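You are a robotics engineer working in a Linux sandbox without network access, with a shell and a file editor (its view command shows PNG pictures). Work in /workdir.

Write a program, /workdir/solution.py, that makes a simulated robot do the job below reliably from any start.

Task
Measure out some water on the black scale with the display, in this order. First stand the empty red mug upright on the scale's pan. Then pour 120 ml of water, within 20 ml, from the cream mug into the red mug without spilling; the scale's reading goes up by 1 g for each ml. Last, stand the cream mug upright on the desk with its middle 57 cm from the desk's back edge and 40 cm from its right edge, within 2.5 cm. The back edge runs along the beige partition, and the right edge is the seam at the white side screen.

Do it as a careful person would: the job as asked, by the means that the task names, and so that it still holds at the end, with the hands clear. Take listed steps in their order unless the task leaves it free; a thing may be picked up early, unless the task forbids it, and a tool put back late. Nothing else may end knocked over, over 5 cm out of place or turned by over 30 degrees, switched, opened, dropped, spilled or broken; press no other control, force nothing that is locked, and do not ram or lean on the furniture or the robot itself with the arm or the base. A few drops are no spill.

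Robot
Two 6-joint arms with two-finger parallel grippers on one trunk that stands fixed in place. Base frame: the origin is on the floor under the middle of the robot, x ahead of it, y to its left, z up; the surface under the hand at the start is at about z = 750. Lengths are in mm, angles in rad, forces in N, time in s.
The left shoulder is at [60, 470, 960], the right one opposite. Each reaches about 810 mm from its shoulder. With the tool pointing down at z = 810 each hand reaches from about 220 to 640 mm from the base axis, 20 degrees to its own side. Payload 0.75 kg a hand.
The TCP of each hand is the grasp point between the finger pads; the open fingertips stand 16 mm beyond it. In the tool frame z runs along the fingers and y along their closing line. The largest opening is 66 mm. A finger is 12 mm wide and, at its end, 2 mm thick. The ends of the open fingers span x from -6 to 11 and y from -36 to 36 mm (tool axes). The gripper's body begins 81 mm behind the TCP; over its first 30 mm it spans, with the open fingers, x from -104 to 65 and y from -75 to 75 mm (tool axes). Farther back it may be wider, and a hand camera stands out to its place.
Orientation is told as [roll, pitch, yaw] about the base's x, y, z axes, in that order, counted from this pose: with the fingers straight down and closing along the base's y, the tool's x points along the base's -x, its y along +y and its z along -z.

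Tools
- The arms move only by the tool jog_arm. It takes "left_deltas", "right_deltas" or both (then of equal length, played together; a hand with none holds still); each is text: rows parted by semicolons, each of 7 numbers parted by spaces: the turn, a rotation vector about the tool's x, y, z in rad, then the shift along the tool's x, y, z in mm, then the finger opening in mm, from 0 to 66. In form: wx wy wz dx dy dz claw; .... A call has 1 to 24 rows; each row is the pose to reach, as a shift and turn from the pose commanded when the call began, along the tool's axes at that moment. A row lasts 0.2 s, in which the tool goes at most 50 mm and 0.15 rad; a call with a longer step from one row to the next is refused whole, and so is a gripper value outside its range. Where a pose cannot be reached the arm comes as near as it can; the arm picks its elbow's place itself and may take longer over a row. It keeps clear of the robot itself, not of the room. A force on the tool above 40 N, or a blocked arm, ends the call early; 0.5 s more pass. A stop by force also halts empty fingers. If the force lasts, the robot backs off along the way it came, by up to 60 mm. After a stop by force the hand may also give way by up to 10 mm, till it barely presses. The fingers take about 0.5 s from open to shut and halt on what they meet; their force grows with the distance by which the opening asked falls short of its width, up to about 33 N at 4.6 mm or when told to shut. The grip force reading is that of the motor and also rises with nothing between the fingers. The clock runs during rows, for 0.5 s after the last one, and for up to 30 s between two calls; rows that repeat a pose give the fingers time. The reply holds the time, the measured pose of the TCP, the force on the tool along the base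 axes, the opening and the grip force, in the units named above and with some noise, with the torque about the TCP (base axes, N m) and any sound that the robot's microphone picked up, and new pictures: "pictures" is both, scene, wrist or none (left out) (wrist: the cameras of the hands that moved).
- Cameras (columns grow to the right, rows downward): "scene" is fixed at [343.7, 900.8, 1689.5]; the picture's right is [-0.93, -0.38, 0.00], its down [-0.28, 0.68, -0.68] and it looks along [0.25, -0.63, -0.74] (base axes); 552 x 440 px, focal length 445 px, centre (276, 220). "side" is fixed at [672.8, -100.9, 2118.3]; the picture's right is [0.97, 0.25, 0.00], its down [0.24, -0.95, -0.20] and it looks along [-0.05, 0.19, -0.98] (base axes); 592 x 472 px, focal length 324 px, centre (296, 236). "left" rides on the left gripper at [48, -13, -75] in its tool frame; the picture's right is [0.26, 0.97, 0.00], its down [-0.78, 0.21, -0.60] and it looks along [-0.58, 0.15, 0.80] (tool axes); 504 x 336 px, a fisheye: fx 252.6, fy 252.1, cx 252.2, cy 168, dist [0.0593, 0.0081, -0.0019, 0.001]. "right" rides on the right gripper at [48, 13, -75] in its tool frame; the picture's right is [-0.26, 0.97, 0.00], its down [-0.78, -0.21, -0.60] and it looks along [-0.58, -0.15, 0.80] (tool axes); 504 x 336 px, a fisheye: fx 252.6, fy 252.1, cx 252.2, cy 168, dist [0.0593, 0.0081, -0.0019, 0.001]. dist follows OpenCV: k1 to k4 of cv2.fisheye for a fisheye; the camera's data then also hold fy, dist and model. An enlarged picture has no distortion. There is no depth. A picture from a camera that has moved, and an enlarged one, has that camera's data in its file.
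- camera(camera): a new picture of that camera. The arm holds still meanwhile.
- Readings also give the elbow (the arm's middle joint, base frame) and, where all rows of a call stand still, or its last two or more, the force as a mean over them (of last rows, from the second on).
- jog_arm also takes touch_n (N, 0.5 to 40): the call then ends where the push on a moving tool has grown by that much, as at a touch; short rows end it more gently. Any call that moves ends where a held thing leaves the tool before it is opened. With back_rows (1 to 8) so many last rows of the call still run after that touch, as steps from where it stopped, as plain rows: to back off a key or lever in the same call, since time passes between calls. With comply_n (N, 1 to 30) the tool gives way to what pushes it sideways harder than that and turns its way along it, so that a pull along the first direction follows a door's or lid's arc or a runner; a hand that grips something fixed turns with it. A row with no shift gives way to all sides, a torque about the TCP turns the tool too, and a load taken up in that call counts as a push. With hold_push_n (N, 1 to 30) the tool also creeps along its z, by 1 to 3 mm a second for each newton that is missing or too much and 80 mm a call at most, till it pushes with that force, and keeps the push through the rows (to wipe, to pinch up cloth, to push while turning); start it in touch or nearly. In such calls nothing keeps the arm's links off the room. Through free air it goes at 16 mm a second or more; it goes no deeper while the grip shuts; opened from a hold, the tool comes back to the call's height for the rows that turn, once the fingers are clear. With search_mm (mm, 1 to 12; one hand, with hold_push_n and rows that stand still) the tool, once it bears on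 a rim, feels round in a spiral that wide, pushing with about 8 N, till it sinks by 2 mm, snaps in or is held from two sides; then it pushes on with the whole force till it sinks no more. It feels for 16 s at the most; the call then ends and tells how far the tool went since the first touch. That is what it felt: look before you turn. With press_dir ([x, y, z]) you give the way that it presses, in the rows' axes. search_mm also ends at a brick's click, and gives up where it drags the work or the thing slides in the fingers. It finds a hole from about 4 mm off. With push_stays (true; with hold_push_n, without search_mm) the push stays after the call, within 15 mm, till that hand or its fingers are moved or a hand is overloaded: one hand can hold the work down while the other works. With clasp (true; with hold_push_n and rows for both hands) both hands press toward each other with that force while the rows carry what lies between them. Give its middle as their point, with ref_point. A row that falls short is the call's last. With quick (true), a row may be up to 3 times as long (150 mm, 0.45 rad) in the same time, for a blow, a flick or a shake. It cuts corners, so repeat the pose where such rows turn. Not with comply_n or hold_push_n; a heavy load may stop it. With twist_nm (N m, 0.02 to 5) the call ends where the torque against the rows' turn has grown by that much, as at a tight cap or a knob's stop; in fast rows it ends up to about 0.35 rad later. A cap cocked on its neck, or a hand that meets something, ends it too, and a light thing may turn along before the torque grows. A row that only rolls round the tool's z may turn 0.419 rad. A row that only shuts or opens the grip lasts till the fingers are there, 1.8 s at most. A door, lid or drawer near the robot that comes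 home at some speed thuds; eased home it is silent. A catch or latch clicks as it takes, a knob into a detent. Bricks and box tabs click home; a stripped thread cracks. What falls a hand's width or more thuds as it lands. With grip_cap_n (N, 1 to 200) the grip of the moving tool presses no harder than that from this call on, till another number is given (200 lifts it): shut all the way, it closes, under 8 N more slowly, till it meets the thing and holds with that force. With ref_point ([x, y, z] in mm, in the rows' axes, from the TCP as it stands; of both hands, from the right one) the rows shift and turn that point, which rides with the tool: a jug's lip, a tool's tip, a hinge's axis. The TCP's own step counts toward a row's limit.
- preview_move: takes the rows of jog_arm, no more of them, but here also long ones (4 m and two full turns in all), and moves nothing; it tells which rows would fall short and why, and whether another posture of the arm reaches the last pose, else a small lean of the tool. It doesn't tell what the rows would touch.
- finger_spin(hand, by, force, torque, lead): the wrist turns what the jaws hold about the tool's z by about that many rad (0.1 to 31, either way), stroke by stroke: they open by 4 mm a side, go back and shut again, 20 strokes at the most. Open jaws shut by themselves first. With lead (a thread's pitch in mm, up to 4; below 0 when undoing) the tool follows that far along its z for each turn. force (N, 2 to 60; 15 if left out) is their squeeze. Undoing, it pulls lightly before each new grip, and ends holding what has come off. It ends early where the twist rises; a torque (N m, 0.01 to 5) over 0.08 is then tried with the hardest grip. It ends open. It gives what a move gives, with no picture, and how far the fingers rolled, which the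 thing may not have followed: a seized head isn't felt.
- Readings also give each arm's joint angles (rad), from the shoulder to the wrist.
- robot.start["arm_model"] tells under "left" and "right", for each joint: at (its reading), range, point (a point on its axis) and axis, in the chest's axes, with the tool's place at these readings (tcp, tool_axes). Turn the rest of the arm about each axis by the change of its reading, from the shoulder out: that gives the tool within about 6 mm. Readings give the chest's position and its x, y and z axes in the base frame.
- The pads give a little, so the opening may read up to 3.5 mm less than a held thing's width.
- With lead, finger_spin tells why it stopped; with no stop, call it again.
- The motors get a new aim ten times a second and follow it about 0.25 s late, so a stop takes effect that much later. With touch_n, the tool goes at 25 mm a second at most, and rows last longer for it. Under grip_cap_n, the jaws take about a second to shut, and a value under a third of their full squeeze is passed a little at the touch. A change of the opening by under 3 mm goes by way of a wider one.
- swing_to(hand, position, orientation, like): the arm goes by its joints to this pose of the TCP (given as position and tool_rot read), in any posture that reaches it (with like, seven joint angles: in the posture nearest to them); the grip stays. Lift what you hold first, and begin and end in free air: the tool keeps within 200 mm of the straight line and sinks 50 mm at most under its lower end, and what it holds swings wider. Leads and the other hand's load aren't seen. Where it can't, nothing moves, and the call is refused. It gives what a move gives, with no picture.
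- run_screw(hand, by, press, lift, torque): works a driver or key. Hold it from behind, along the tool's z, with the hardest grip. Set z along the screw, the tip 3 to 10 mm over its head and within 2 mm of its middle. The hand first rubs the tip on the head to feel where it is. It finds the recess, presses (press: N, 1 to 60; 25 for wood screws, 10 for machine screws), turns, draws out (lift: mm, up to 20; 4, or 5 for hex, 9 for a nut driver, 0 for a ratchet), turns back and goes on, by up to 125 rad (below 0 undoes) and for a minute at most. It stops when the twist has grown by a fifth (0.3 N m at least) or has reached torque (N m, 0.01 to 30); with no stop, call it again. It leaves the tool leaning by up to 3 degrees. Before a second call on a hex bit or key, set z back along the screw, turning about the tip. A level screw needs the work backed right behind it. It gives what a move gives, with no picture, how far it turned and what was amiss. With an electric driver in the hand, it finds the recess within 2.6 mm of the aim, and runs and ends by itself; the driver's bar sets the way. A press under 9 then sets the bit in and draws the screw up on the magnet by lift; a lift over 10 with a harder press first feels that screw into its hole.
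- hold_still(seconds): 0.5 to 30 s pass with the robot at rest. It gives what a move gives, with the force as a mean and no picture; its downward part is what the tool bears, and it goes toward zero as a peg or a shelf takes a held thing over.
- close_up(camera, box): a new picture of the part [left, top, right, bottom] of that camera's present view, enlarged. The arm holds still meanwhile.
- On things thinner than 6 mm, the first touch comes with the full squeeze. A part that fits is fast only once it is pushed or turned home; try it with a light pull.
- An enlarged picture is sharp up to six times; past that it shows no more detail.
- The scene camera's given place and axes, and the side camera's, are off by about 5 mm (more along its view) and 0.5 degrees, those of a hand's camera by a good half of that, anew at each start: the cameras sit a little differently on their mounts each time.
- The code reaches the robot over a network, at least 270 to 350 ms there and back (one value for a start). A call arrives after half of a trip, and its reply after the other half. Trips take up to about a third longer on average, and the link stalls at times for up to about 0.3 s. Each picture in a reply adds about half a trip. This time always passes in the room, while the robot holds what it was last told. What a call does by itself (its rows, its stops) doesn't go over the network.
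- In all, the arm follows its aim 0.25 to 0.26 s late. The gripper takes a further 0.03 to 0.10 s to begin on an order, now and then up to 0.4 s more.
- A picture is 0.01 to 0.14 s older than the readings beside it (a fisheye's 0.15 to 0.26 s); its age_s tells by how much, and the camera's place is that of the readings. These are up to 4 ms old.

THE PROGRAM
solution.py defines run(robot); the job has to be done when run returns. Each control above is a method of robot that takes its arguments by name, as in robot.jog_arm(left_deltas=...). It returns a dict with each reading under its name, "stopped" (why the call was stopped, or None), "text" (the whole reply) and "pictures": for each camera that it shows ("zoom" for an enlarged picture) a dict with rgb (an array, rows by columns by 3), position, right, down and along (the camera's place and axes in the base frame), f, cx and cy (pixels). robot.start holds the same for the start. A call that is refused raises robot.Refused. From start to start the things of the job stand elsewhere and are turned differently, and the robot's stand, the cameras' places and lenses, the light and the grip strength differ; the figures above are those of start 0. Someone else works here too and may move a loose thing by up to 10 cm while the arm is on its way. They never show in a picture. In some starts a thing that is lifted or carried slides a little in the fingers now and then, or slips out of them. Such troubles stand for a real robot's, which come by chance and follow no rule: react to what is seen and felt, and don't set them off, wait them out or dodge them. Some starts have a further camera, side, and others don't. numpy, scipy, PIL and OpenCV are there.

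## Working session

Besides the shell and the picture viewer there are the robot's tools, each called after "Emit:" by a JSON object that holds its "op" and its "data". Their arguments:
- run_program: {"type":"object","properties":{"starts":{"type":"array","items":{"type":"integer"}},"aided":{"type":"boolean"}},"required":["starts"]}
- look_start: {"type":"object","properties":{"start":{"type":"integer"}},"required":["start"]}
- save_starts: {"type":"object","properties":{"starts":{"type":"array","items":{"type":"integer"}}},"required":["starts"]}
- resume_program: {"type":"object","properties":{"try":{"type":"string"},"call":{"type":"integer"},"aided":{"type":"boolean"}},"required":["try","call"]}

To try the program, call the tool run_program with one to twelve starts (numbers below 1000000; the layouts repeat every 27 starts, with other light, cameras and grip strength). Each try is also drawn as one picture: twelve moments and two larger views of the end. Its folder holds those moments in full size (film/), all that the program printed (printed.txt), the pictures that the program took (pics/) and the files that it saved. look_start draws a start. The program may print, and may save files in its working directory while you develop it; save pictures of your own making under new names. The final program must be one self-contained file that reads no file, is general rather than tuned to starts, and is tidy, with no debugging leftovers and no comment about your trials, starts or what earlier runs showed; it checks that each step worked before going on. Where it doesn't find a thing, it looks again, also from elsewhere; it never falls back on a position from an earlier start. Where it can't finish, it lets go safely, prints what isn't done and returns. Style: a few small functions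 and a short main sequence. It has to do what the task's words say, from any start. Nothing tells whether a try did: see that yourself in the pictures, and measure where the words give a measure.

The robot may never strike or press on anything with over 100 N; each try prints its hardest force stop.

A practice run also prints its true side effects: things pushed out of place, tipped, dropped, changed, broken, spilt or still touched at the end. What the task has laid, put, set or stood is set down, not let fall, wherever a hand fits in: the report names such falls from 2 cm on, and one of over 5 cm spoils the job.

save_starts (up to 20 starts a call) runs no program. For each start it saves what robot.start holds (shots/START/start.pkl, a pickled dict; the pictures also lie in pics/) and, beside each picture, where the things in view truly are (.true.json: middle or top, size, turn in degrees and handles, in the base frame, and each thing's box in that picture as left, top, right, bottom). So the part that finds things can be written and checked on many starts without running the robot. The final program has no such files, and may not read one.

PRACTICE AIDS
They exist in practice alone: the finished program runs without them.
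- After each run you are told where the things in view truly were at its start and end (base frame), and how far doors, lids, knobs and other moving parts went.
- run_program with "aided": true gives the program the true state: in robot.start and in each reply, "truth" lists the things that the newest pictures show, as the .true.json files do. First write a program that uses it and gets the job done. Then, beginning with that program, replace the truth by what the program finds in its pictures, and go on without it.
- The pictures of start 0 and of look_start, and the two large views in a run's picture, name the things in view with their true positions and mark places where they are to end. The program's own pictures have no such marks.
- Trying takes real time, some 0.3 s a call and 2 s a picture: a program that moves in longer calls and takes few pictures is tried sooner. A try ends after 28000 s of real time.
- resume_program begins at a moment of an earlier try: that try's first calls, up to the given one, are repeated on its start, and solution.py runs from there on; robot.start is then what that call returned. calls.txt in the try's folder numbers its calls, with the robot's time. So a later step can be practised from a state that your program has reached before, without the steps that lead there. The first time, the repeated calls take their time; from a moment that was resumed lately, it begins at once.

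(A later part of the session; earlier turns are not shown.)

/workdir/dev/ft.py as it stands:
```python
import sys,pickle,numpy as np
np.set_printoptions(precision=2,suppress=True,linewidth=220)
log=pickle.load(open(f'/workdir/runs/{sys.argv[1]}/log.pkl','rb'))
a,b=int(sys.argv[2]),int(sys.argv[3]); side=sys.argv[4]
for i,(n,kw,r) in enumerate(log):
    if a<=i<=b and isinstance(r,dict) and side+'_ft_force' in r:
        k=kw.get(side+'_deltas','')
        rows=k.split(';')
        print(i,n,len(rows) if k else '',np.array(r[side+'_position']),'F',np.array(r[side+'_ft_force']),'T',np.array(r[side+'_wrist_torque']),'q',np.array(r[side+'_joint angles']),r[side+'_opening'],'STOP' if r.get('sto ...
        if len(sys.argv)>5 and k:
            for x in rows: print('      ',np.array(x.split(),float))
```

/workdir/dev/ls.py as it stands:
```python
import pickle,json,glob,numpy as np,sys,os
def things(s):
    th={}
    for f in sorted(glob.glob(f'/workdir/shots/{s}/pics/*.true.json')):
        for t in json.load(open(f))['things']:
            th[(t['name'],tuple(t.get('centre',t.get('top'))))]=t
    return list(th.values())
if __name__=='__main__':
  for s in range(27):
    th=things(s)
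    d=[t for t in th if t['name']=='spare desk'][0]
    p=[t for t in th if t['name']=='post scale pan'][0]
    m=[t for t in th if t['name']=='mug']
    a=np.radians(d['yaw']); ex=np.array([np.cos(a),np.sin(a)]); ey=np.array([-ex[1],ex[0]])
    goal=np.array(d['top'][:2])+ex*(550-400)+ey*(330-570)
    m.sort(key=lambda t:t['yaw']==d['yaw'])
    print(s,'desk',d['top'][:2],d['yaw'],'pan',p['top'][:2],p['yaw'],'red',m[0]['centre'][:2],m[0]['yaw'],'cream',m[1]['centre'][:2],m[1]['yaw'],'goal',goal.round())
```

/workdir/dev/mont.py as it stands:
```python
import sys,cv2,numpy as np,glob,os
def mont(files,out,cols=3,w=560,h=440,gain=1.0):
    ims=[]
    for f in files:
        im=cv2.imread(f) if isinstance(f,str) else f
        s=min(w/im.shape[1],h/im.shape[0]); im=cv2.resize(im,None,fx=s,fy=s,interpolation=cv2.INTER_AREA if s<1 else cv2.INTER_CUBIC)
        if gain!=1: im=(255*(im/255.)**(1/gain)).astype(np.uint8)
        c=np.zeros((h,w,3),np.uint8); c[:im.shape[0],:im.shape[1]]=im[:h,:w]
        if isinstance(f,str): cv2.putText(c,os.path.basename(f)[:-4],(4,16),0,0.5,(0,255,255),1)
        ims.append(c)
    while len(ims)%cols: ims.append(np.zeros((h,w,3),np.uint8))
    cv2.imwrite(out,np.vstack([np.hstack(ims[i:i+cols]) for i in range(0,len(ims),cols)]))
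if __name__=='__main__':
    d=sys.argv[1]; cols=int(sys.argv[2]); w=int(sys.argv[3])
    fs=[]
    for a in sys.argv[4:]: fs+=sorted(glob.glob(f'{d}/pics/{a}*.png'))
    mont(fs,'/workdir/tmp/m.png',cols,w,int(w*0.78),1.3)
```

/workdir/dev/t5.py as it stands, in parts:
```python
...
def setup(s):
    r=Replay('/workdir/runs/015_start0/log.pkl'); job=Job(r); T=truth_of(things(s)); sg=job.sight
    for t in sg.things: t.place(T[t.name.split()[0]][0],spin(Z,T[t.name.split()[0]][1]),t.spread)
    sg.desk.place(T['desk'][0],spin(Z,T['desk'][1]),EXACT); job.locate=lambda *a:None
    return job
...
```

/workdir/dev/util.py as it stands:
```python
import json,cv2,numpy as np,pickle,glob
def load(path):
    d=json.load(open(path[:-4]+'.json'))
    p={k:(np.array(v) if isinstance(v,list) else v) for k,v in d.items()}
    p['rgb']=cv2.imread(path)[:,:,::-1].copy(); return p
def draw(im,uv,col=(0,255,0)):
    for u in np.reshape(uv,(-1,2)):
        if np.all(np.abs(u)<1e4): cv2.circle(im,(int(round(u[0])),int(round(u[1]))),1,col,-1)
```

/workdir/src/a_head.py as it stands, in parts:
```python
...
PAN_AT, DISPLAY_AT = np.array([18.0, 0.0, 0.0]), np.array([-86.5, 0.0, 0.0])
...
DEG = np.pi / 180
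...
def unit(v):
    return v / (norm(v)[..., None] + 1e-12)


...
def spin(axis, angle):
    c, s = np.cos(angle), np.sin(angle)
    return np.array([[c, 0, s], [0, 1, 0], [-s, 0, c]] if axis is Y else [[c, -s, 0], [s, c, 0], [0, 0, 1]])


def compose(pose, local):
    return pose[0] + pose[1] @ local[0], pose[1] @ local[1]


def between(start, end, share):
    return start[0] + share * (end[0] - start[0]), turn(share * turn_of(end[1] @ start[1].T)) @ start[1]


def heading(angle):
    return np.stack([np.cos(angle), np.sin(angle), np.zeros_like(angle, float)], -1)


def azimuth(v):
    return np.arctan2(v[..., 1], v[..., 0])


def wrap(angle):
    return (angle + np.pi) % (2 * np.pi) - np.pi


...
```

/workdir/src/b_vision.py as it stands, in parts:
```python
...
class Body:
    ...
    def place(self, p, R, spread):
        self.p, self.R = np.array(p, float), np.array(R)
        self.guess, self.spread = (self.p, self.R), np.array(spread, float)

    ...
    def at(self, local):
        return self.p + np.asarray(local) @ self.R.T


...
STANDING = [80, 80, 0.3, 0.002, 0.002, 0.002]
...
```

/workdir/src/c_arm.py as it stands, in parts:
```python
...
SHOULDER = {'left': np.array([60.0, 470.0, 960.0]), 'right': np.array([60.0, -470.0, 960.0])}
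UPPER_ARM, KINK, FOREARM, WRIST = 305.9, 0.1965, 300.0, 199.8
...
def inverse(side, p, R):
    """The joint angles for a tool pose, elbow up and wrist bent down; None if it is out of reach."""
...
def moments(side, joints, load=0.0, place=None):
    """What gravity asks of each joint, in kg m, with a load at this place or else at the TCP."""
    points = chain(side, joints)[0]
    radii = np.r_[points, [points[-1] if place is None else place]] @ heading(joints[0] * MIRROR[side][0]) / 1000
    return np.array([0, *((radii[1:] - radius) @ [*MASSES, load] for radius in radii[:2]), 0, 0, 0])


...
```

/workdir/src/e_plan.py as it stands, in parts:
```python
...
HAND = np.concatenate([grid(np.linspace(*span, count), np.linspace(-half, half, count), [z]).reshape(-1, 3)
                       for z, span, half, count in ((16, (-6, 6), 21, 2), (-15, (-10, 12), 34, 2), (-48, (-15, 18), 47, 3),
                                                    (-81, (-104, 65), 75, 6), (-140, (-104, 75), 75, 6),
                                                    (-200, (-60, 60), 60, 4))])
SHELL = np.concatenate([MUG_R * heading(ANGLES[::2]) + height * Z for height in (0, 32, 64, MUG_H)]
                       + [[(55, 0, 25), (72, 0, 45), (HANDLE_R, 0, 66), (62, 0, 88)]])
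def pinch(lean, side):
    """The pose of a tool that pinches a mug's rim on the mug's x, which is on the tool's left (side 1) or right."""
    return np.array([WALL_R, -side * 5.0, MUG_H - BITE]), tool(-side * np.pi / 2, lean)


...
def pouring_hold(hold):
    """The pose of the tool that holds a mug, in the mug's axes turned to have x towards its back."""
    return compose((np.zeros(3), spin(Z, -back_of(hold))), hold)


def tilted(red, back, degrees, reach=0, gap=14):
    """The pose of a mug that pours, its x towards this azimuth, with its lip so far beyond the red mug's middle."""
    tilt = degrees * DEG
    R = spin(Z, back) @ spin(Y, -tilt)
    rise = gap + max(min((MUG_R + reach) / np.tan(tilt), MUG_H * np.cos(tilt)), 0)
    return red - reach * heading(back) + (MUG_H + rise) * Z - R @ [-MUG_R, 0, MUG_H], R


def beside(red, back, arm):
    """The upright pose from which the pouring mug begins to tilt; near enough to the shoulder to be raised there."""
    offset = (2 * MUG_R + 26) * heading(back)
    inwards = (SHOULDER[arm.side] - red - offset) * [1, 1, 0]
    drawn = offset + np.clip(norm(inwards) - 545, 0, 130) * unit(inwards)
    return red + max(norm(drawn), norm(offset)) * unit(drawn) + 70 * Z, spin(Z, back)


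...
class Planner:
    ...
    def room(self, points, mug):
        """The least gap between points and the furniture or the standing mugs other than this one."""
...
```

```bash
cd /workdir/dev; python ft.py 025_start27 172 235 left; head -45 ../runs/025_start27/trace.txt | cut -c1-200 | tail -25
```

```text
174 jog_arm 8 [530.6  85.5 919.8] F [ 10.6 -10.1  -3.8] T [0.16 0.33 0.01] q [ 0.69  0.52  0.    1.48 -0.04  0.41  0.09] 9.4 
175 jog_arm 17 [635.2  79.3 966.6] F [ 1.6 -1.9 -4.5] T [-0.04 -0.02  0.32] q [ 0.47  0.73  0.    1.18  1.34  0.46 -1.  ] 9.2 
178 hold_still  [635.1  79.5 966.5] F [ 3.9 -2.2 -5.2] T [-0.03  0.03  0.23] q [ 0.47  0.73  0.    1.18  1.34  0.46 -0.99] 9.2 
180 hold_still  [635.   79.5 966.5] F [ 3.3 -2.4 -7.3] T [-0.04  0.04  0.22] q [ 0.47  0.73  0.    1.18  1.34  0.46 -0.99] 9.0 
182 jog_arm 7 [648.5  81.6 966.7] F [11.9 -5.8 -5.2] T [-0.03  0.13 -0.16] q [ 0.46  0.76  0.    1.13  1.35  0.45 -0.93] 9.0 
185 hold_still  [648.3  81.8 966.3] F [ 9.3 -4.2 -6.1] T [-0.07  0.16 -0.11] q [ 0.46  0.76  0.    1.13  1.35  0.45 -0.93] 9.0 
187 hold_still  [648.3  82.  966. ] F [ 7.3 -3.5 -6.8] T [-0.05  0.14 -0.06] q [ 0.46  0.76  0.    1.13  1.35  0.45 -0.93] 9.0 
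189 jog_arm 22 [646.9  87.4 944.3] F [ 17.2  -8.4 -12.2] T [-0.11  0.04 -0.11] q [ 0.43  0.82  0.    1.22  1.9   0.59 -1.35] 9.0 
192 hold_still  [646.7  87.5 944.8] F [ 15.3  -8.  -11.3] T [-0.08  0.05 -0.12] q [ 0.43  0.82  0.    1.22  1.9   0.59 -1.35] 9.0 
194 hold_still  [646.6  87.4 945.6] F [ 13.8  -6.1 -11. ] T [-0.1   0.07 -0.03] q [ 0.43  0.82  0.    1.22  1.9   0.59 -1.35] 9.0 
196 hold_still  [646.5  87.5 946.5] F [ 11.1  -6.1 -11.1] T [-0.01  0.06 -0.07] q [ 0.43  0.82  0.    1.22  1.9   0.59 -1.35] 9.0 
197 hold_still  [646.5  87.5 946.9] F [ 11.3  -5.  -10.6] T [-0.06  0.06 -0.07] q [ 0.43  0.82  0.    1.22  1.9   0.59 -1.35] 9.0 
199 hold_still  [646.4  87.5 947.8] F [ 10.8  -5.4 -10.4] T [-0.09  0.08 -0.06] q [ 0.43  0.81  0.    1.22  1.9   0.59 -1.35] 9.0 
200 hold_still  [646.4  87.5 948.2] F [ 9.3 -4.9 -9.9] T [-0.04  0.06 -0.08] q [ 0.43  0.81  0.    1.22  1.9   0.59 -1.35] 9.0 
202 jog_arm 6 [647.8  89.8 950.5] F [17.  -6.8 -8.5] T [0.21 0.07 0.01] q [ 0.42  0.81  0.    1.22  1.91  0.6  -1.35] 9.0 
203 jog_arm 6 [645.6  89.  949.6] F [ 0.5 -0.4 -9.6] T [-0.09  0.05 -0.04] q [ 0.42  0.81  0.    1.22  1.88  0.61 -1.32] 9.0 
204 jog_arm 6 [649.1  89.5 957.8] F [ 7.7 -2.8 -9.9] T [-0.21  0.03 -0.22] q [ 0.42  0.81  0.    1.2   1.9   0.61 -1.33] 9.0 
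207 hold_still  [649.4  89.3 958.3] F [ 7.3 -2.1 -9.2] T [-0.2   0.06 -0.23] q [ 0.42  0.81  0.    1.2   1.89  0.61 -1.33] 9.0 
209 hold_still  [649.3  89.3 958.9] F [ 6.9 -2.7 -8.5] T [-0.15  0.02 -0.16] q [ 0.42  0.81  0.    1.2   1.89  0.61 -1.33] 9.0 
211 jog_arm 19 [646.9  89.7 967.4] F [ 9.6 -4.7 -5.1] T [ 0.09  0.07 -0.02] q [ 0.42  0.8   0.    1.22  1.95  0.63 -1.38] 9.0 
214 hold_still  [646.9  89.9 967.5] F [ 3.2 -3.4 -5.2] T [0.05 0.06 0.02] q [ 0.42  0.8   0.    1.22  1.95  0.63 -1.38] 9.0 
216 hold_still  [646.9  90.1 967.5] F [ 3.9 -1.7 -4.6] T [0.09 0.05 0.02] q [ 0.42  0.8   0.    1.22  1.95  0.63 -1.38] 9.0 
218 hold_still  [647.1  90.4 967.4] F [ 2.6 -2.9 -4.7] T [0.01 0.06 0.  ] q [ 0.42  0.79  0.    1.22  1.95  0.63 -1.38] 8.8 
219 hold_still  [647.1  90.5 967.5] F [ 2.4 -0.9 -4.9] T [0.06 0.03 0.01] q [ 0.42  0.79  0.    1.22  1.95  0.63 -1.38] 8.8 
221 hold_still  [647.2  90.6 967.6] F [ 3.  -1.2 -5.1] T [0.04 0.02 0.03] q [ 0.41  0.79  0.    1.23  1.95  0.63 -1.38] 8.8 
222 hold_still  [647.2  90.6 967.6] F [ 1.8 -1.6 -4.7] T [ 0.01  0.07 -0.03] q [ 0.41  0.79  0.    1.23  1.95  0.63 -1.38] 8.8 
224 jog_arm 24 [637.5  89.  945.3] F [-9.4  2.9  0.7] T [0.31 0.12 0.27] q [ 0.43  0.79  0.    1.27  1.92  0.6  -1.38] 8.8 STOP
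225 swing_to  [636.7  88.1 944.2] F [ 3.9 -2.4 -5.1] T [-0.27  0.   -0.26] q [ 0.43  0.79  0.    1.27  1.91  0.6  -1.37] 8.8 
226 jog_arm  [636.6  88.2 944.3] F [ 2.8 -1.9 -5.3] T [-0.23  0.07 -0.2 ] q [ 0.43  0.79  0.    1.27  1.91  0.6  -1.37] 8.8 
227 jog_arm 4 [636.6  88.2 944.4] F [ 3.8 -1.2 -6.2] T [-0.21  0.08 -0.17] q [ 0.43  0.79  0.    1.27  1.91  0.6  -1.37] 8.8 
228 jog_arm 6 [637.1  88.1 945.2] F [ 31.2 -13.5 -19.7] T [-0.17  0.08 -0.24] q [ 0.43  0.79  0.    1.26  1.84  0.58 -1.29] 8.8 
229 jog_arm 22 [631.6  85.7 942. ] F [-9.4  3.8 -0.1] T [-0.02 -0.04 -0.35] q [ 0.44  0.78  0.    1.27  1.84  0.59 -1.29] 8.8 STOP
230 swing_to  [630.3  84.3 940.9] F [-1.6  1.1 -5.4] T [-0.26  0.   -0.27] q [ 0.44  0.78  0.    1.27  1.82  0.59 -1.28] 8.8 
231 jog_arm 4 [630.4  84.3 940.9] F [ 2.3 -1.  -6.3] T [-0.27  0.08 -0.24] q [ 0.44  0.78  0.    1.27  1.82  0.58 -1.27] 8.8 
232 jog_arm 24 [624.9  15.2 891.5] F [-19.   15.   -6.1] T [-0.24 -0.24  0.02] q [0.68 1.03 0.   0.65 0.02 0.7  0.12] 8.8 
233 jog_arm 7 [623.3  19.1 865.4] F [ 22.4 -17.   -5.7] T [ 0.24  0.3  -0.02] q [0.67 1.04 0.   0.68 0.01 0.67 0.12] 8.8 
234 jog_arm 8 [624.8  18.  860.5] F [-17.2  14.6  -5.7] T [-0.28 -0.2  -0.04] q [0.67 1.06 0.   0.68 0.01 0.65 0.12] 8.8 
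235 jog_arm 7 [623.5  19.1 855.6] F [-14.8  11.9  -3.6] T [-0.33 -0.18 -0.02] q [0.67 1.06 0.   0.69 0.01 0.64 0.12] 8.8 
[ 60 t=  113] settle left [422.  101.5 843.8] [-0.5 -0.4 -0.1] [-0.   0.1 -0.3] elbow 1.66 M 0.99
[ 69 t=  133] look sc si | scale scsi [ 7  5 -1]| red mug scsi [8 4 0] h3| cream mug sisc [6 2 0] h-0
[ 76 t=  147] look sc si le | scale scsi [ 7  5 -1]| red mug scsi [8 4 0] h3| cream mug sisc [6 2 0] h-0 | play l [0. 0. 0. 0. 0. 0.]
[ 76 t=  147] TAKE red left [421.2  99.1 826.9] lean 45 facing -95 grip-handle -162
[ 78 t=  152] settle left [421.2  99.1 868.9] [-0.9 -0.3 -0.2] [ 0.   0.  -0.1] elbow 1.71 M 0.82
[ 81 t=  159] lifted [-2.5  0.5 32.2] M 0.97
[ 85 t=  162] look sc si le | scale scsi [ 7  5 -1]| red mug sclesi [7 4 0] h4 tilt 9.8/10 hold r36 bite13 lean34 roll2 gap 7.0| cream mug scsi [6 2 0] h-0 | play l [-0.1  0.2 -0.  -0.4 -0.3  0.3]
[ 85 t=  162] route [[454, 88, 787], [658, 150, 787], [658, 150, 787]]
[ 91 t=  172] look sc si le | scale sisc [ 7  5 -1]| red mug silesc [7 7 2] h4 tilt 0.7/1 hold r37 bite13 lean34 roll1 gap 7.0| cream mug lescsi [6 3 0] h-0 | play l [-0.1 -0.  -0.1  0.3  0.4 -0.5]
[ 91 t=  172] SET red mug [657.7 150.5 767.1] handle 30
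[ 92 t=  175] settle left [631.2 125.  860.8] [-2.3 -0.2 -0.8] [0.1 0.3 0.1] elbow 0.95 M 1.27
[101 t=  190] look sc si le | scale scsi [ 7  5 -1]| red mug lesisc [7 4 0] h0| cream mug sclesi [6 3 0] h-0 | play l [-0.   0.1  0.   0.4  0.1 -0. ]
[103 t=  190] look sc si | scale scsi [ 7  5 -1]| red mug sisc [8 4 0] h0| cream mug scsi [6 2 0] h-0
[105 t=  190] look sc si | scale scsi [ 7  5 -1]| red mug sisc [8 4 0] h0| cream mug scsi [6 2 0] h-0
[114 t=  216] look sc si ri | scale scsi [ 7  5 -1]| red mug siscri [8 4 0] h0| cream mug risisc [7 1 1] h5 | play r [ 0.1  0.  -0.   0.1  0.  -0.1]
[114 t=  216] TAKE cream right [541.6 -71.6 827.1] lean 38 facing 45 grip-handle -103
[115 t=  220] settle right [541.6 -71.6 869.1] [ 0.5 -0.  -1. ] [ 0.   0.  -0.2] elbow 1.38 M 0.96
[119 t=  229] lifted [-12.4 -11.8  30.8] M 1.27
[123 t=  232] look sc si ri | scale scsi [ 7  5 -1]| red mug sisc [8 4 0] h0| cream mug riscsi [ 7  2 -1] h4 tilt 7.0/7 hold r34 bite12 lean-30 roll3 gap 7.4 | play r [ 0.  -0.  -0.2  0.   0.8 -0. ]
[123 t=  232] route [[555, -102, 787], [437, 21, 787], [437, 21, 787]]
[128 t=  239] look sc si ri | scale scsi [ 7  5 -1]| red mug sisc [8 4 0] h0| cream mug risisc [ 7  2 -2] h3 tilt 1.1/1 hold r33 bite13 lean-31 roll2 gap 7.4 | play r [ 0.   0.  -0.2 -0.2  0.5  0. ]
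[128 t=  239] SET cream mug [437.   20.7 749.5] handle -100
[129 t=  243] settle right [406.2  33.7 843.7] [ 1.4 -1.   0.8] [ 0.  -0.  -0.2] elbow 1.32 M 1.31
[138 t=  256] look sc si ri | scale riscsi [ 7  5 -1]| red mug sisc [8 4 0] h0| cream mug riscsi [7 2 0] h3 | play r [ 0.  -0.   0.   0.   0.  -0.1]
[138 t=  256] relay True inf
```

```bash
cd /workdir/dev; python ft.py 025_start0 140 235 left | head -70; python ft.py 025_start27 224 224 left x; cat replay.py rec.py
```

```text
141 hold_still  [531.2  81.4 877.3] F [ 2.  -0.2 -6.3] T [-0.15  0.14  0.03] q [ 0.7   0.59  0.    1.52 -0.07  0.27  0.18] 9.0 
143 hold_still  [531.2  81.2 877.3] F [ 1.7 -1.3 -4.8] T [-0.15  0.2  -0.01] q [ 0.7   0.59  0.    1.52 -0.07  0.27  0.18] 9.0 
145 hold_still  [531.1  81.  877.4] F [ 1.5 -0.2 -5.7] T [-0.11  0.13  0.01] q [ 0.7   0.59  0.    1.52 -0.07  0.27  0.18] 9.0 
146 hold_still  [531.1  81.  877.5] F [ 1.9 -0.6 -5.7] T [-0.14  0.17  0.04] q [ 0.7   0.59  0.    1.52 -0.07  0.27  0.18] 9.0 
149 hold_still  [531.   80.9 877.6] F [ 1.6 -0.4 -6.2] T [-0.12  0.16  0.03] q [ 0.7   0.59  0.    1.52 -0.07  0.27  0.18] 9.0 
150 hold_still  [531.   80.9 877.7] F [ 0.5 -0.4 -5.2] T [-0.13  0.14  0.  ] q [ 0.7   0.59  0.    1.52 -0.07  0.27  0.18] 9.0 
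153 jog_arm 8 [533.7  83.9 919.7] F [12.5 -9.7 -4.4] T [0.07 0.47 0.04] q [0.68 0.53 0.   1.47 0.   0.4  0.06] 9.0 
154 jog_arm 17 [640.   77.4 968.5] F [-7.4  2.8 -5.6] T [-0.03  0.01  0.35] q [ 0.47  0.75  0.    1.15  1.37  0.46 -1.  ] 8.6 
155 jog_arm 5 [639.4  78.5 965.4] F [-11.7   4.5  -5.8] T [-0.01  0.03  0.36] q [ 0.47  0.75  0.    1.16  1.4   0.46 -1.03] 8.6 
158 hold_still  [639.8  78.3 966.7] F [-9.8  4.3 -5.6] T [0.01 0.05 0.32] q [ 0.47  0.75  0.    1.16  1.39  0.46 -1.03] 8.6 
160 hold_still  [640.2  78.  967.3] F [-7.9  3.3 -5.1] T [-0.02  0.07  0.29] q [ 0.47  0.75  0.    1.16  1.39  0.46 -1.03] 8.6 
162 jog_arm 8 [653.7  76.7 967.7] F [-4.7  1.9 -6. ] T [-0.1   0.03  0.33] q [ 0.46  0.8   0.    1.06  1.25  0.48 -0.77] 8.6 
165 hold_still  [653.8  76.7 968.2] F [-4.2  1.1 -5.6] T [-0.08  0.01  0.27] q [ 0.46  0.8   0.    1.06  1.25  0.48 -0.77] 8.6 
167 hold_still  [653.7  76.7 968.4] F [ 4.6 -3.  -5.7] T [0.01 0.07 0.11] q [ 0.46  0.8   0.    1.05  1.25  0.48 -0.77] 8.6 
169 jog_arm 22 [653.8  82.7 942.9] F [ 25.  -12.9 -11.6] T [0.21 0.06 0.11] q [ 0.43  0.85  0.    1.16  1.86  0.59 -1.26] 8.6 
172 hold_still  [653.5  82.9 943.4] F [ 21.4 -10.2 -12. ] T [0.16 0.04 0.03] q [ 0.43  0.85  0.    1.16  1.86  0.59 -1.26] 8.6 
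174 hold_still  [653.7  82.9 943.9] F [ 18.7  -8.8 -11.1] T [0.14 0.07 0.  ] q [ 0.43  0.85  0.    1.16  1.86  0.59 -1.26] 8.6 
176 hold_still  [653.4  83.  945. ] F [ 15.1  -7.6 -10.5] T [0.1  0.09 0.03] q [ 0.43  0.85  0.    1.16  1.86  0.59 -1.26] 8.6 
177 hold_still  [653.4  83.1 945.4] F [ 13.7  -5.9 -10.8] T [0.13 0.07 0.02] q [ 0.43  0.85  0.    1.16  1.86  0.59 -1.26] 8.6 
179 hold_still  [653.2  83.2 946.4] F [ 13.7  -6.8 -10.6] T [ 0.11  0.07 -0.02] q [ 0.43  0.85  0.    1.16  1.86  0.59 -1.26] 8.6 
180 hold_still  [653.2  83.3 946.8] F [ 12.1  -6.  -10.5] T [0.11 0.1  0.01] q [ 0.43  0.84  0.    1.16  1.86  0.59 -1.26] 8.6 
182 jog_arm 24 [542.9  81.1 921.7] F [ 18.8 -14.2 -10.1] T [-0.37 -0.19  0.03] q [0.67 0.56 0.   1.39 0.04 0.47 0.09] 8.6 
183 jog_arm 2 [543.   81.4 922.5] F [-6.1  4.9 -8.5] T [-0.11  0.14 -0.01] q [0.67 0.56 0.   1.39 0.04 0.47 0.1 ] 8.6 
184 jog_arm  [543.8  80.8 924.3] F [-2.7  1.9 -6.6] T [-0.09  0.14  0.02] q [0.67 0.56 0.   1.39 0.04 0.47 0.1 ] 8.6 
185 jog_arm 8 [542.8  80.7 877. ] F [ 1.9 -0.9 -4. ] T [-0.14  0.17  0.03] q [0.67 0.62 0.   1.44 0.06 0.35 0.08] 8.6 
186 jog_arm 11 [526.3   5.7 877.7] F [ 7.7 -6.1 -3. ] T [ 0.05  0.4  -0.15] q [ 0.7   0.78  0.    1.16  0.53  0.58 -0.64] 8.6 
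189 hold_still  [526.1   5.8 877.5] F [ 6.2 -4.7 -4.3] T [-0.01  0.27 -0.03] q [ 0.7   0.78  0.    1.16  0.53  0.58 -0.64] 8.6 
191 jog_arm 8 [524.2   6.7 847. ] F [ 8.  -5.2 -5.2] T [ 0.06  0.21 -0.09] q [ 0.7   0.81  0.    1.2   0.59  0.5  -0.73] 8.6 
192 jog_arm 8 [526.7   4.4 836.5] F [ 12.1 -11.   -3.4] T [ 0.5   0.42 -0.15] q [ 0.7   0.84  0.    1.2   0.63  0.48 -0.78] 8.6 
193 jog_arm 6 [526.1   4.8 836.3] F [-9.9  6.  -1. ] T [-0.17 -0.19  0.16] q [ 0.7   0.84  0.    1.2   0.62  0.48 -0.77] 8.3 
194 jog_arm 4 [525.6   4.8 836.2] F [-2.2  0.8  0.3] T [-0.01 -0.31  0.11] q [ 0.7   0.84  0.    1.19  0.62  0.48 -0.77] 36.4 
195 jog_arm 9 [527.    4.7 895.7] F [ 4.2 -3.4 -1.6] T [-0.02 -0.14  0.03] q [ 0.7   0.75  0.    1.15  0.5   0.59 -0.64] 36.4 
196 jog_arm 4 [526.6   5.1 895.4] F [-2.1  1.5 -0.3] T [-0.02  0.12  0.02] q [ 0.7   0.75  0.    1.15  0.5   0.6  -0.64] 65.9 
199 hold_still  [526.7   5.  895.4] F [-0.1  0.7 -0.2] T [-0.05  0.15  0.01] q [ 0.7   0.75  0.    1.15  0.5   0.6  -0.64] 65.9 
201 jog_arm 9 [ 527.8    4.  1022.3] F [ 9.7 -9.1  1.9] T [-0.02 -0.11  0.06] q [ 0.7   0.67  0.    0.87  0.35  0.93 -0.44] 65.9 
202 jog_arm 24 [ 246.3  469.1 1096.6] F [ 0.  -1.9 -5.7] T [ 0.12 -0.41  0.06] q [ 0.   -0.56  0.    1.96  0.    1.75  0.02] 65.9 
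224 jog_arm 24 [637.5  89.  945.3] F [-9.4  2.9  0.7] T [0.31 0.12 0.27] q [ 0.43  0.79  0.    1.27  1.92  0.6  -1.38] 8.8 STOP
       [  0.    -0.01   0.02  -9.37 -12.37  -3.41   0.  ]
       [ -0.    -0.01   0.03  -9.76 -16.4   -4.4    0.  ]
       [ -0.01   0.01   0.04  -7.17 -17.18  -5.32   0.  ]
       [ -0.03   0.02   0.05  -3.83 -17.96  -6.76   0.  ]
       [ -0.05   0.04   0.07   0.34 -18.96  -8.56   0.  ]
       [ -0.08   0.06   0.09   5.27 -20.14 -10.69   0.  ]
       [ -0.11   0.09   0.11  10.87 -21.5  -13.12   0.  ]
       [ -0.14   0.11   0.13  17.02 -23.02 -15.8    0.  ]
       [ -0.18   0.14   0.16  23.61 -24.66 -18.68   0.  ]
       [ -0.22   0.17   0.19  30.52 -26.41 -21.7    0.  ]
       [ -0.25   0.21   0.22  37.62 -28.24 -24.81   0.  ]
       [ -0.29   0.24   0.25  44.77 -30.12 -27.95   0.  ]
       [ -0.33   0.27   0.27  51.84 -32.   -31.05   0.  ]
       [ -0.36   0.3    0.3   58.72 -33.87 -34.07   0.  ]
       [ -0.4    0.33   0.33  65.28 -35.66 -36.93   0.  ]
       [ -0.43   0.37   0.35  72.93 -37.37 -40.06   0.  ]
       [ -0.46   0.39   0.37  78.44 -38.71 -42.62   0.  ]
       [ -0.49   0.41   0.39  83.26 -39.9  -44.87   0.  ]
       [ -0.51   0.43   0.41  87.32 -40.93 -46.77   0.  ]
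       [ -0.53   0.45   0.42  90.43 -41.84 -48.22   0.  ]
       [ -0.54   0.46   0.43  92.35 -42.74 -49.11   0.  ]
       [ -0.55   0.46   0.44  93.37 -43.37 -49.59   0.  ]
       [ -0.55   0.47   0.44  93.69 -43.6  -49.73   0.  ]
       [ -0.55   0.47   0.44  93.69 -43.6  -49.73   0.  ]
import sys,time,pickle,copy; sys.path.insert(0,'/workdir/dev')
for f in ('a_head','b_vision','c_arm','d_sight','e_plan','f_job'): exec(compile(open(f'/workdir/src/{f}.py').read(),f,'exec'))
from util import draw
from mont import mont
from ls import things
np.set_printoptions(precision=1,suppress=True,linewidth=200)
class Replay:
    class Refused(Exception): pass
    def __init__(s,path,drop_side=False):
        s.log=pickle.load(open(path,'rb')); s.start=dict(s.log[0][2]); s.i=0; s.last=s.start
        if drop_side: s.start['pictures']={k:v for k,v in s.start['pictures'].items() if k!='side'}
    def skip_to(s,name,camera=None):
        while True:
            s.i+=1; n,kw,r=s.log[s.i]
            if isinstance(r,dict) and 'left_joint angles' in r: s.last=r
            if n==name and (camera is None or kw['camera']==camera): return r
    def camera(s,camera): return s.skip_to('camera',camera)
    def close_up(s,camera,box): return s.skip_to('close_up',camera)
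    def hold_still(s,seconds): return s.skip_to('hold_still')
    def jog_arm(s,**kw): return s.last
    def swing_to(s,**kw): return s.last
def truth_of(th):
    d=[t for t in th if t['name']=='spare desk'][0]; p=[t for t in th if t['name']=='post scale pan'][0]
    m=sorted([t for t in th if t['name']=='mug'],key=lambda t:t['yaw']==d['yaw'])
    out={}
    for n,t in zip(('red','cream'),m):
        c=np.array(t['centre'])-19*heading(t['yaw']*DEG); c[2]=750; out[n]=(c,t['yaw']*DEG)
    a=(p['yaw']+90)*DEG; out['scale']=(np.array(p['top'])-18*heading(a),a)
    a=(d['yaw']+90)*DEG; out['desk']=(np.array(d['top'])+390*heading(a)+610*heading(a-np.pi/2),a)
    return out
def overlay(v,ths):
    im=v.picture['rgb'][:,:,::-1].copy()
    for t in ths:
        for c in t.curves(v.mount.p): draw(im,v.project(c[0]))
    return im


# ---- development only: records the replies
import pickle as _pickle, zlib as _zlib
np.set_printoptions(precision=1, suppress=True, linewidth=220)
class Recorder:
    def __init__(self, robot, drop_side=False):
        self.robot, self.Refused, self.log = robot, robot.Refused, []
        self.start = dict(robot.start)
        if drop_side: self.start['pictures'] = {k: v for k, v in robot.start['pictures'].items() if k != 'side'}
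        self.log.append(('start', {}, self.start)); self.truth = {}; self.t = 0
    def __getattr__(self, name):
        def call(**kw):
            try: r = getattr(self.robot, name)(**kw)
            except self.Refused as e:
                self.log.append((name, kw, str(e))); print('   REFUSED', name, e); raise
            self.log.append((name, kw, r)); self.t = r.get('t', self.t)
            if r.get('stopped') or r.get('sound'): print('   STOP/SOUND', len(self.log) - 1, r.get('stopped'), r.get('sound'))
            return r
        return call
    def save(self):
        _pickle.dump(self.log, open('log.pkl', 'wb'))
```

```bash
cd /workdir/dev; head -22 ../runs/025_start27/trace.txt | cut -c1-230; timeout 550 python t5.py 0 1 2 9 16 3 4 5 6 7 8 10 11 12 2>&1 | cut -c1-420
```

```text
[  6 t=   11] look sc si | scale sc [-1  3  0]| red mug scsi [ 0 -2  0] h6| cream mug scsi [-2 -4  1] h-0
[ 11 t=   20] look sc si le | scale lescsi [4 3 0]| red mug lescsi [5 0 1] h1| cream mug lescsi [4 0 1] h-0 | play l [ 0. -0.  0. -0. -0. -0.]
[ 16 t=   30] look sc si le | scale lescsi [8 4 0]| red mug scsile [8 1 1] h1| cream mug lesisc [7 1 1] h-0 | play l [-0.  -0.  -0.  -0.2 -0.  -0.1]
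[ 21 t=   37] look sc si le | scale scsi [9 4 0]| red mug scsi [9 3 1] h1| cream mug lesisc [8 2 1] h-0 | play l [ 0.   0.   0.   0.   0.1 -0. ]
[ 21 t=   37] find_back 71.7 [971.3 412.9 749.8]
[ 21 t=   37] find_screen 2.4 [581.2  32.3 749.8]
[ 27 t=   51] look sc si ri | scale riscsi [8 4 0]| red mug riscsi [8 2 1] h1| cream mug riscsi [7 2 1] h-0 | play r [-0.   0.  -0.   0.1 -0.  -0. ]
[ 32 t=   61] look sc si ri | scale riscsi [8 4 0]| red mug riscsi [8 3 1] h1| cream mug riscsi [6 2 1] h-0 | play r [-0.  -0.  -0.  -0.3 -0.   0.1]
[ 39 t=   70] look sc si ri | scale scsi [8 4 0]| red mug scsi [8 3 1] h1| cream mug sisc [6 2 1] h-0 | play r [0. 0. 0. 0. 0. 0.]
[ 39 t=   70] find_back 73.8 [970.6 413.  749.6]
[ 39 t=   70] find_screen 3.1 [576.7  29.1 749.6]
[ 39 t=   70] find_seam 14.5 [566.7  19.3 749.6]
[ 43 t=   80] look sc si | scale scsi [ 7  5 -1]| red mug scsi [7 3 1] h1| cream mug sisc [6 3 0] h-0
[ 50 t=   94] look sc si le | scale scsi [ 7  5 -1]| red mug scsi [7 3 0] h1| cream mug sisc [6 2 0] h-0 | play l [0. 0. 0. 0. 0. 0.]
[ 50 t=   94] TAKE red left [421.3 113.3 827. ] lean 45 facing -95 grip-handle -162
[ 51 t=   97] settle left [421.3 113.3 869. ] [ 0.4 -0.9  1. ] [-0. -0. -0.] elbow 1.73 M 0.81
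[ 54 t=  104] lifted [-0.7  1.5 31.5] M 0.96
[ 58 t=  107] look sc si le | scale scsi [ 7  5 -1]| red mug sclesi [7 5 0] h3 tilt 10.6/11 hold r35 bite13 lean34 roll2 gap 6.8| cream mug scsi [6 2 0] h-0 | play l [-0.2  0.2 -0.  -0.4 -0.4  0.4]
[ 58 t=  107] !!! Mishap the left hand cannot set the red mug down at [658. 150. 767.]
[ 59 t=  110] SET red mug [456.6 101.8 750. ] handle -15
[ 60 t=  113] settle left [422.  101.5 843.8] [-0.5 -0.4 -0.1] [-0.   0.1 -0.3] elbow 1.66 M 0.99
[ 69 t=  133] look sc si | scale scsi [ 7  5 -1]| red mug scsi [8 4 0] h3| cream mug sisc [6 2 0] h-0
0 R 2.4+2.6 l lean45 s-1 γ-160 M0.96/e1.84 | put [651. 146.] 2.6 h20 M1.27/e1.05 | C 2.5+2.5 r lean38 s1 γ-90 M1.31/e1.41 | put [403.  -7.] 0.1 h-90 M1.22/e1.54 | RELAYED | C 2.4+7.7 l lean45 s-1 γ-100 M1.23/e1.55 | pour 4.9 g-90 M1.25/e1.41 M1.34/e1.14 M1.32/e1.34 out 1.3 | put [551.  14.] 2.1 h-50 M1.35/e1.09 4s
1 R 2.0+0.4 l lean38 s-1 γ140 M1.09/e1.54 | put [574.  86.] 1.1 h70 M1.21/e1.16 | C 0.6+2.4 r lean30 s-1 γ90 M1.27/e1.40 | put [375. -35.] 0.0 h-100 M1.21/e1.47 | RELAYED | C 2.4+4.8 l lean45 s-1 γ-90 M1.24/e1.54 | pour 1.5 g-110 M1.11/e1.71 M1.25/e1.30 M1.26/e1.41 out 1.0 | put [481. -56.] 2.5 h-70 M1.36/e1.06 4s
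2 R 2.4+1.9 l lean45 s-1 γ100 M1.01/e1.74 | put [593.  67.] 1.9 h110 M1.25/e1.09 | C 0.1+2.4 r lean15 s1 γ-80 M1.23/e1.40 | put [375. -35.] 0.0 h-120 M1.21/e1.43 | RELAYED | C 2.4+7.3 l lean45 s-1 γ-70 M1.24/e1.54 | pour 3.9 g-100 M1.23/e1.47 M1.32/e1.18 M1.30/e1.37 out 7.0 | put [481. -56.] 2.5 h-90 M1.36/e1.06 4s
9 R 2.5+0.8 l lean38 s1 γ-90 M1.08/e1.56 | put [581.  78.] 2.0 h160 M1.24/e1.09 | C 0.0+2.4 r lean15 s1 γ-80 M1.17/e1.53 | put [375. -35.] 0.0 h-120 M1.21/e1.43 | RELAYED | C 2.4+5.5 l lean45 s-1 γ-70 M1.24/e1.54 | pour 2.2 g-100 M1.18/e1.56 M1.28/e1.28 M1.27/e1.46 out 7.0 | put [481. -56.] 2.5 h-90 M1.36/e1.06 4s
16 R 2.5+1.8 l lean45 s1 γ70 M1.04/e1.66 | put [592.  68.] 1.8 h0 M1.25/e1.11 | C 0.0+2.4 r lean15 s1 γ-90 M1.16/e1.56 | put [375. -35.] 0.0 h-110 M1.21/e1.43 | RELAYED | C 2.4+7.1 l lean45 s-1 γ-80 M1.24/e1.54 | pour 3.7 g-100 M1.22/e1.48 M1.32/e1.19 M1.30/e1.37 out 1.0 | put [481. -56.] 2.5 h-80 M1.36/e1.06 4s
3 R 0.2+0.0 l lean0 s1 γ-140 M0.62/e2.25 | put [429. 370.] 0.2 h-180 M0.84/e1.82 | C 0.0+0.2 l lean0 s-1 γ-70 M1.03/e1.69 | pour 0.2 g-80 M1.05/e1.48 M0.79/e1.87 M0.76/e2.10 out 1.1 | put [330. 200.] 0.0 h-70 M0.85/e1.93 1s
4 R 0.2+0.0 l lean15 s1 γ-140 M0.83/e1.96 | put [537. 320.] 0.1 h-180 M1.05/e1.42 | C 1.6+0.2 l lean30 s-1 γ-70 M1.32/e1.30 | pour 0.2 g-80 M1.19/e1.41 M0.95/e1.83 M0.93/e2.04 out 1.3 | put [430. 150.] 0.1 h-30 M1.05/e1.68 1s
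5 R 0.0+0.0 l lean0 s-1 γ90 M0.83/e1.88 | put [398. 390.] 0.0 h160 M0.71/e2.07 | C 0.0+0.0 l lean0 s-1 γ-80 M1.18/e1.39 | pour 0.0 g-90 M0.90/e1.75 M0.70/e1.97 M0.72/e2.10 out 1.3 | put [330. 150.] 0.0 h-60 M0.94/e1.76 2s
6 R 0.0+0.0 l lean0 s-1 γ120 M1.02/e1.47 | put [415. 320.] 0.0 h120 M0.80/e1.91 | C 2.1+0.0 l lean30 s-1 γ-70 M1.33/e1.29 | pour 0.2 g-90 M0.89/e1.94 M0.65/e2.26 M0.67/e2.43 out 1.0 | put [380. 150.] 0.1 h-30 M0.97/e1.82 1s
7 R 0.1+0.0 l lean0 s1 γ-140 M0.89/e1.77 | put [367. 320.] 0.1 h170 M0.74/e1.99 | C 0.9+0.1 l lean30 s-1 γ-80 M1.26/e1.43 | pour 0.3 g-90 M0.80/e2.07 M0.54/e2.41 M0.56/e2.60 out 1.0 | put [330. 150.] 0.1 h-20 M0.90/e1.93 1s
8 R 0.0+0.0 l lean0 s-1 γ110 M0.85/e1.84 | put [372. 320.] 0.0 h130 M0.71/e2.06 | C 0.1+0.1 l lean15 s-1 γ-70 M1.22/e1.43 | pour 0.1 g-80 M0.93/e1.75 M0.62/e2.22 M0.58/e2.51 out 1.2 | put [380. 150.] 0.0 h-50 M0.98/e1.75 1s
10 R 0.0+0.0 l lean0 s-1 γ100 M0.92/e1.70 | put [451. 320.] 0.0 h140 M0.87/e1.77 | C 0.1+0.0 l lean15 s-1 γ-70 M1.25/e1.35 | pour 0.0 g-80 M1.10/e1.47 M0.81/e1.95 M0.77/e2.22 out 1.3 | put [330. 150.] 0.0 h-50 M0.91/e1.89 1s
11 R 0.0+0.0 l lean0 s1 γ-90 M0.88/e1.77 | put [453. 320.] 0.0 h160 M0.89/e1.74 | C 0.0+0.0 l lean0 s-1 γ-80 M1.17/e1.42 | pour 0.0 g-100 M1.07/e1.44 M0.89/e1.67 M0.90/e1.79 out 1.0 | put [330. 150.] 0.0 h-60 M0.94/e1.76 2s
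12 R 0.0+0.0 l lean0 s-1 γ130 M0.81/e1.92 | put [547. 320.] 0.0 h90 M1.05/e1.38 | C 4.1+0.1 l lean38 s-1 γ-70 M1.36/e1.28 | pour 0.2 g-90 M1.13/e1.61 M0.95/e1.87 M0.96/e1.98 out 1.2 | put [430. 150.] 0.1 h-20 M1.05/e1.67 1s
```

```bash
cd /workdir; python - <<'E'
import json,glob
for f in sorted(glob.glob('shots/0/pics/*scene*.true.json')):
    d=json.load(open(f))
    for t in (d if isinstance(d,list) else d.get('things',d)): print(t)
E
```

```text
{'name': 'mug', 'centre': [470.0, 107.0, 797.0], 'size': [116.0, 78.0, 95.0], 'yaw': -16.0, 'tilt': 0, 'foot_top_z': [750.0, 845.0], 'handles': [[521.0, 92.0, 805.0]], 'box': [324, 210, 366, 255]}
{'name': 'post scale pan', 'top': [672.0, 134.0, 768.0], 'size': [146.0, 140.0], 'yaw': -135.0}
{'name': 'mug', 'centre': [545.0, -117.0, 797.0], 'size': [116.0, 78.0, 95.0], 'yaw': -135.0, 'tilt': 0, 'foot_top_z': [750.0, 845.0], 'handles': [[507.0, -155.0, 805.0]], 'box': [320, 152, 357, 192]}
{'name': 'spare desk', 'top': [827.0, 35.0, 750.0], 'size': [1100.0, 660.0], 'yaw': -135.0}
{'name': 'usb stick', 'centre': [368.0, -42.0, 754.0], 'size': [58.0, 18.0, 9.0], 'yaw': -95.0, 'tilt': 0, 'foot_top_z': [750.0, 759.0], 'box': [384, 206, 395, 222]}
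{'name': 'eraser', 'centre': [426.0, -129.0, 756.0], 'size': [62.0, 22.0, 12.0], 'yaw': -135.0, 'tilt': 0, 'foot_top_z': [750.0, 762.0], 'box': [366, 183, 387, 195]}
```

View /workdir/start0/pics/000_scene.png

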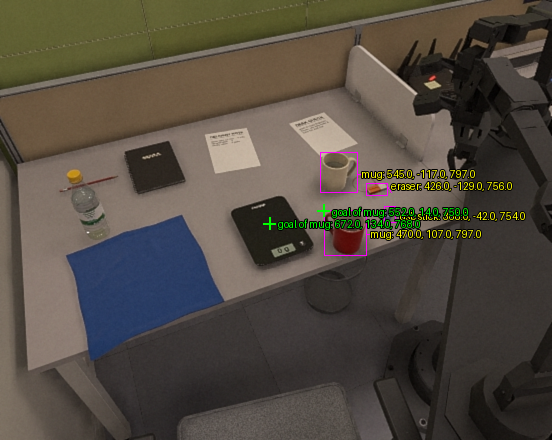

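```bash
cd /workdir/dev; cat > t12.py <<'E'
from t5 import *
np.set_printoptions(precision=2)
for s in (0,1,2,9,16):
    job=setup(s); plan=job.plan; arm=job.arms[0]
    pan=job.scale.at(PAN_AT); red=pan+24*unit((SHOULDER['left']-pan)*[1,1,0]); job.red.place(red,spin(Z,1.0),STANDING)
    for back in (-90*DEG,-110*DEG):
        hold=pouring_hold(pinch(42*DEG,-1)); job.cream.holder=arm
        pose=tilted(red,back,48,0,0); p,R=compose(pose,hold); wrist=p-WRIST*R[:,2]
        sign=np.sign(np.cross(R[:,2],heading(back))[2])
        out=[]
        def info(p,R):
            j=inverse('left',p,R); mR=R@hold[1].T; mp=p-mR@hold[0]
            sh=mp+SHELL@mR.T
            return f'M{moments("left",j,.43,mp+mR[:,2]*47)[1]:.2f} q{j[1]:.2f} g{plan.room(np.r_[sh,p+HAND@R.T],job.cream):.0f} z{sh[:,2].min():.0f}'
        for a in (0,15,30,45,60):
            S=spin(Z,sign*a*DEG); P=(wrist+S@(p-wrist),S@R); out.append(info(*P))
        end=compose(beside(red,back,arm),hold)
        out+=['>']+[info(*between(P,end,k)) for k in (.2,.4,.6,.8,1)]
        print(s,round(back/DEG),'tool az',round(wrap(azimuth(R[:,2])-azimuth(wrist-SHOULDER['left']))/DEG),sign,' | '.join(out))
E
python t12.py
```

```text
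0 -90 tool az -31 -1.0 M1.33 q0.79 g8 z835 | M1.30 q0.79 g22 z835 | M1.26 q0.79 g40 z835 | M1.22 q0.79 g50 z835 | M1.18 q0.79 g63 z835 | > | M1.15 q0.67 g73 z829 | M1.13 q0.57 g75 z826 | M1.13 q0.51 g58 z827 | M1.14 q0.49 g47 z831 | M1.16 q0.52 g31 z838
0 -110 tool az -57 -1.0 M1.33 q0.88 g8 z835 | M1.29 q0.88 g22 z835 | M1.25 q0.88 g40 z835 | M1.20 q0.88 g50 z835 | M1.16 q0.88 g63 z835 | > | M1.13 q0.74 g77 z829 | M1.10 q0.61 g78 z826 | M1.08 q0.51 g76 z827 | M1.06 q0.43 g68 z831 | M1.07 q0.41 g62 z838
1 -90 tool az -21 -1.0 M1.25 q0.68 g8 z835 | M1.23 q0.68 g22 z835 | M1.20 q0.68 g40 z835 | M1.16 q0.68 g50 z835 | M1.12 q0.68 g63 z835 | > | M1.09 q0.56 g72 z829 | M1.07 q0.47 g73 z826 | M1.07 q0.42 g55 z827 | M1.08 q0.41 g43 z831 | M1.11 q0.46 g26 z838
1 -110 tool az -47 -1.0 M1.25 q0.73 g8 z835 | M1.21 q0.73 g22 z835 | M1.17 q0.73 g40 z835 | M1.12 q0.73 g50 z835 | M1.08 q0.73 g63 z835 | > | M1.05 q0.60 g75 z829 | M1.02 q0.49 g76 z826 | M1.01 q0.40 g69 z827 | M1.01 q0.35 g62 z831 | M1.02 q0.35 g50 z838
2 -90 tool az -20 -1.0 M1.32 q0.76 g8 z835 | M1.30 q0.76 g22 z835 | M1.27 q0.76 g40 z835 | M1.23 q0.76 g50 z835 | M1.19 q0.76 g63 z835 | > | M1.16 q0.64 g72 z829 | M1.14 q0.55 g73 z826 | M1.13 q0.50 g55 z827 | M1.15 q0.49 g43 z831 | M1.18 q0.54 g26 z838
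2 -110 tool az -47 -1.0 M1.31 q0.81 g8 z835 | M1.28 q0.81 g22 z835 | M1.23 q0.81 g40 z835 | M1.19 q0.81 g50 z835 | M1.14 q0.81 g63 z835 | > | M1.12 q0.68 g75 z829 | M1.09 q0.57 g76 z826 | M1.08 q0.48 g69 z827 | M1.08 q0.43 g62 z831 | M1.09 q0.43 g50 z838
9 -90 tool az -21 -1.0 M1.28 q0.71 g8 z835 | M1.26 q0.71 g22 z835 | M1.23 q0.71 g40 z835 | M1.19 q0.71 g50 z835 | M1.15 q0.71 g63 z835 | > | M1.12 q0.60 g72 z829 | M1.10 q0.51 g73 z826 | M1.10 q0.45 g55 z827 | M1.11 q0.45 g43 z831 | M1.14 q0.49 g26 z838
9 -110 tool az -47 -1.0 M1.28 q0.76 g8 z835 | M1.24 q0.76 g22 z835 | M1.20 q0.76 g40 z835 | M1.15 q0.76 g50 z835 | M1.11 q0.76 g63 z835 | > | M1.08 q0.64 g75 z829 | M1.05 q0.52 g76 z826 | M1.04 q0.43 g69 z827 | M1.04 q0.38 g62 z831 | M1.05 q0.38 g50 z838
16 -90 tool az -21 -1.0 M1.32 q0.76 g8 z835 | M1.30 q0.76 g22 z835 | M1.27 q0.76 g40 z835 | M1.23 q0.76 g50 z835 | M1.18 q0.76 g63 z835 | > | M1.15 q0.64 g72 z829 | M1.14 q0.55 g73 z826 | M1.13 q0.49 g55 z827 | M1.14 q0.49 g43 z831 | M1.17 q0.54 g26 z838
16 -110 tool az -47 -1.0 M1.31 q0.81 g8 z835 | M1.27 q0.81 g22 z835 | M1.23 q0.81 g40 z835 | M1.19 q0.81 g50 z835 | M1.14 q0.81 g63 z835 | > | M1.11 q0.68 g75 z829 | M1.09 q0.57 g76 z826 | M1.07 q0.48 g69 z827 | M1.07 q0.43 g62 z831 | M1.09 q0.42 g50 z838
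```

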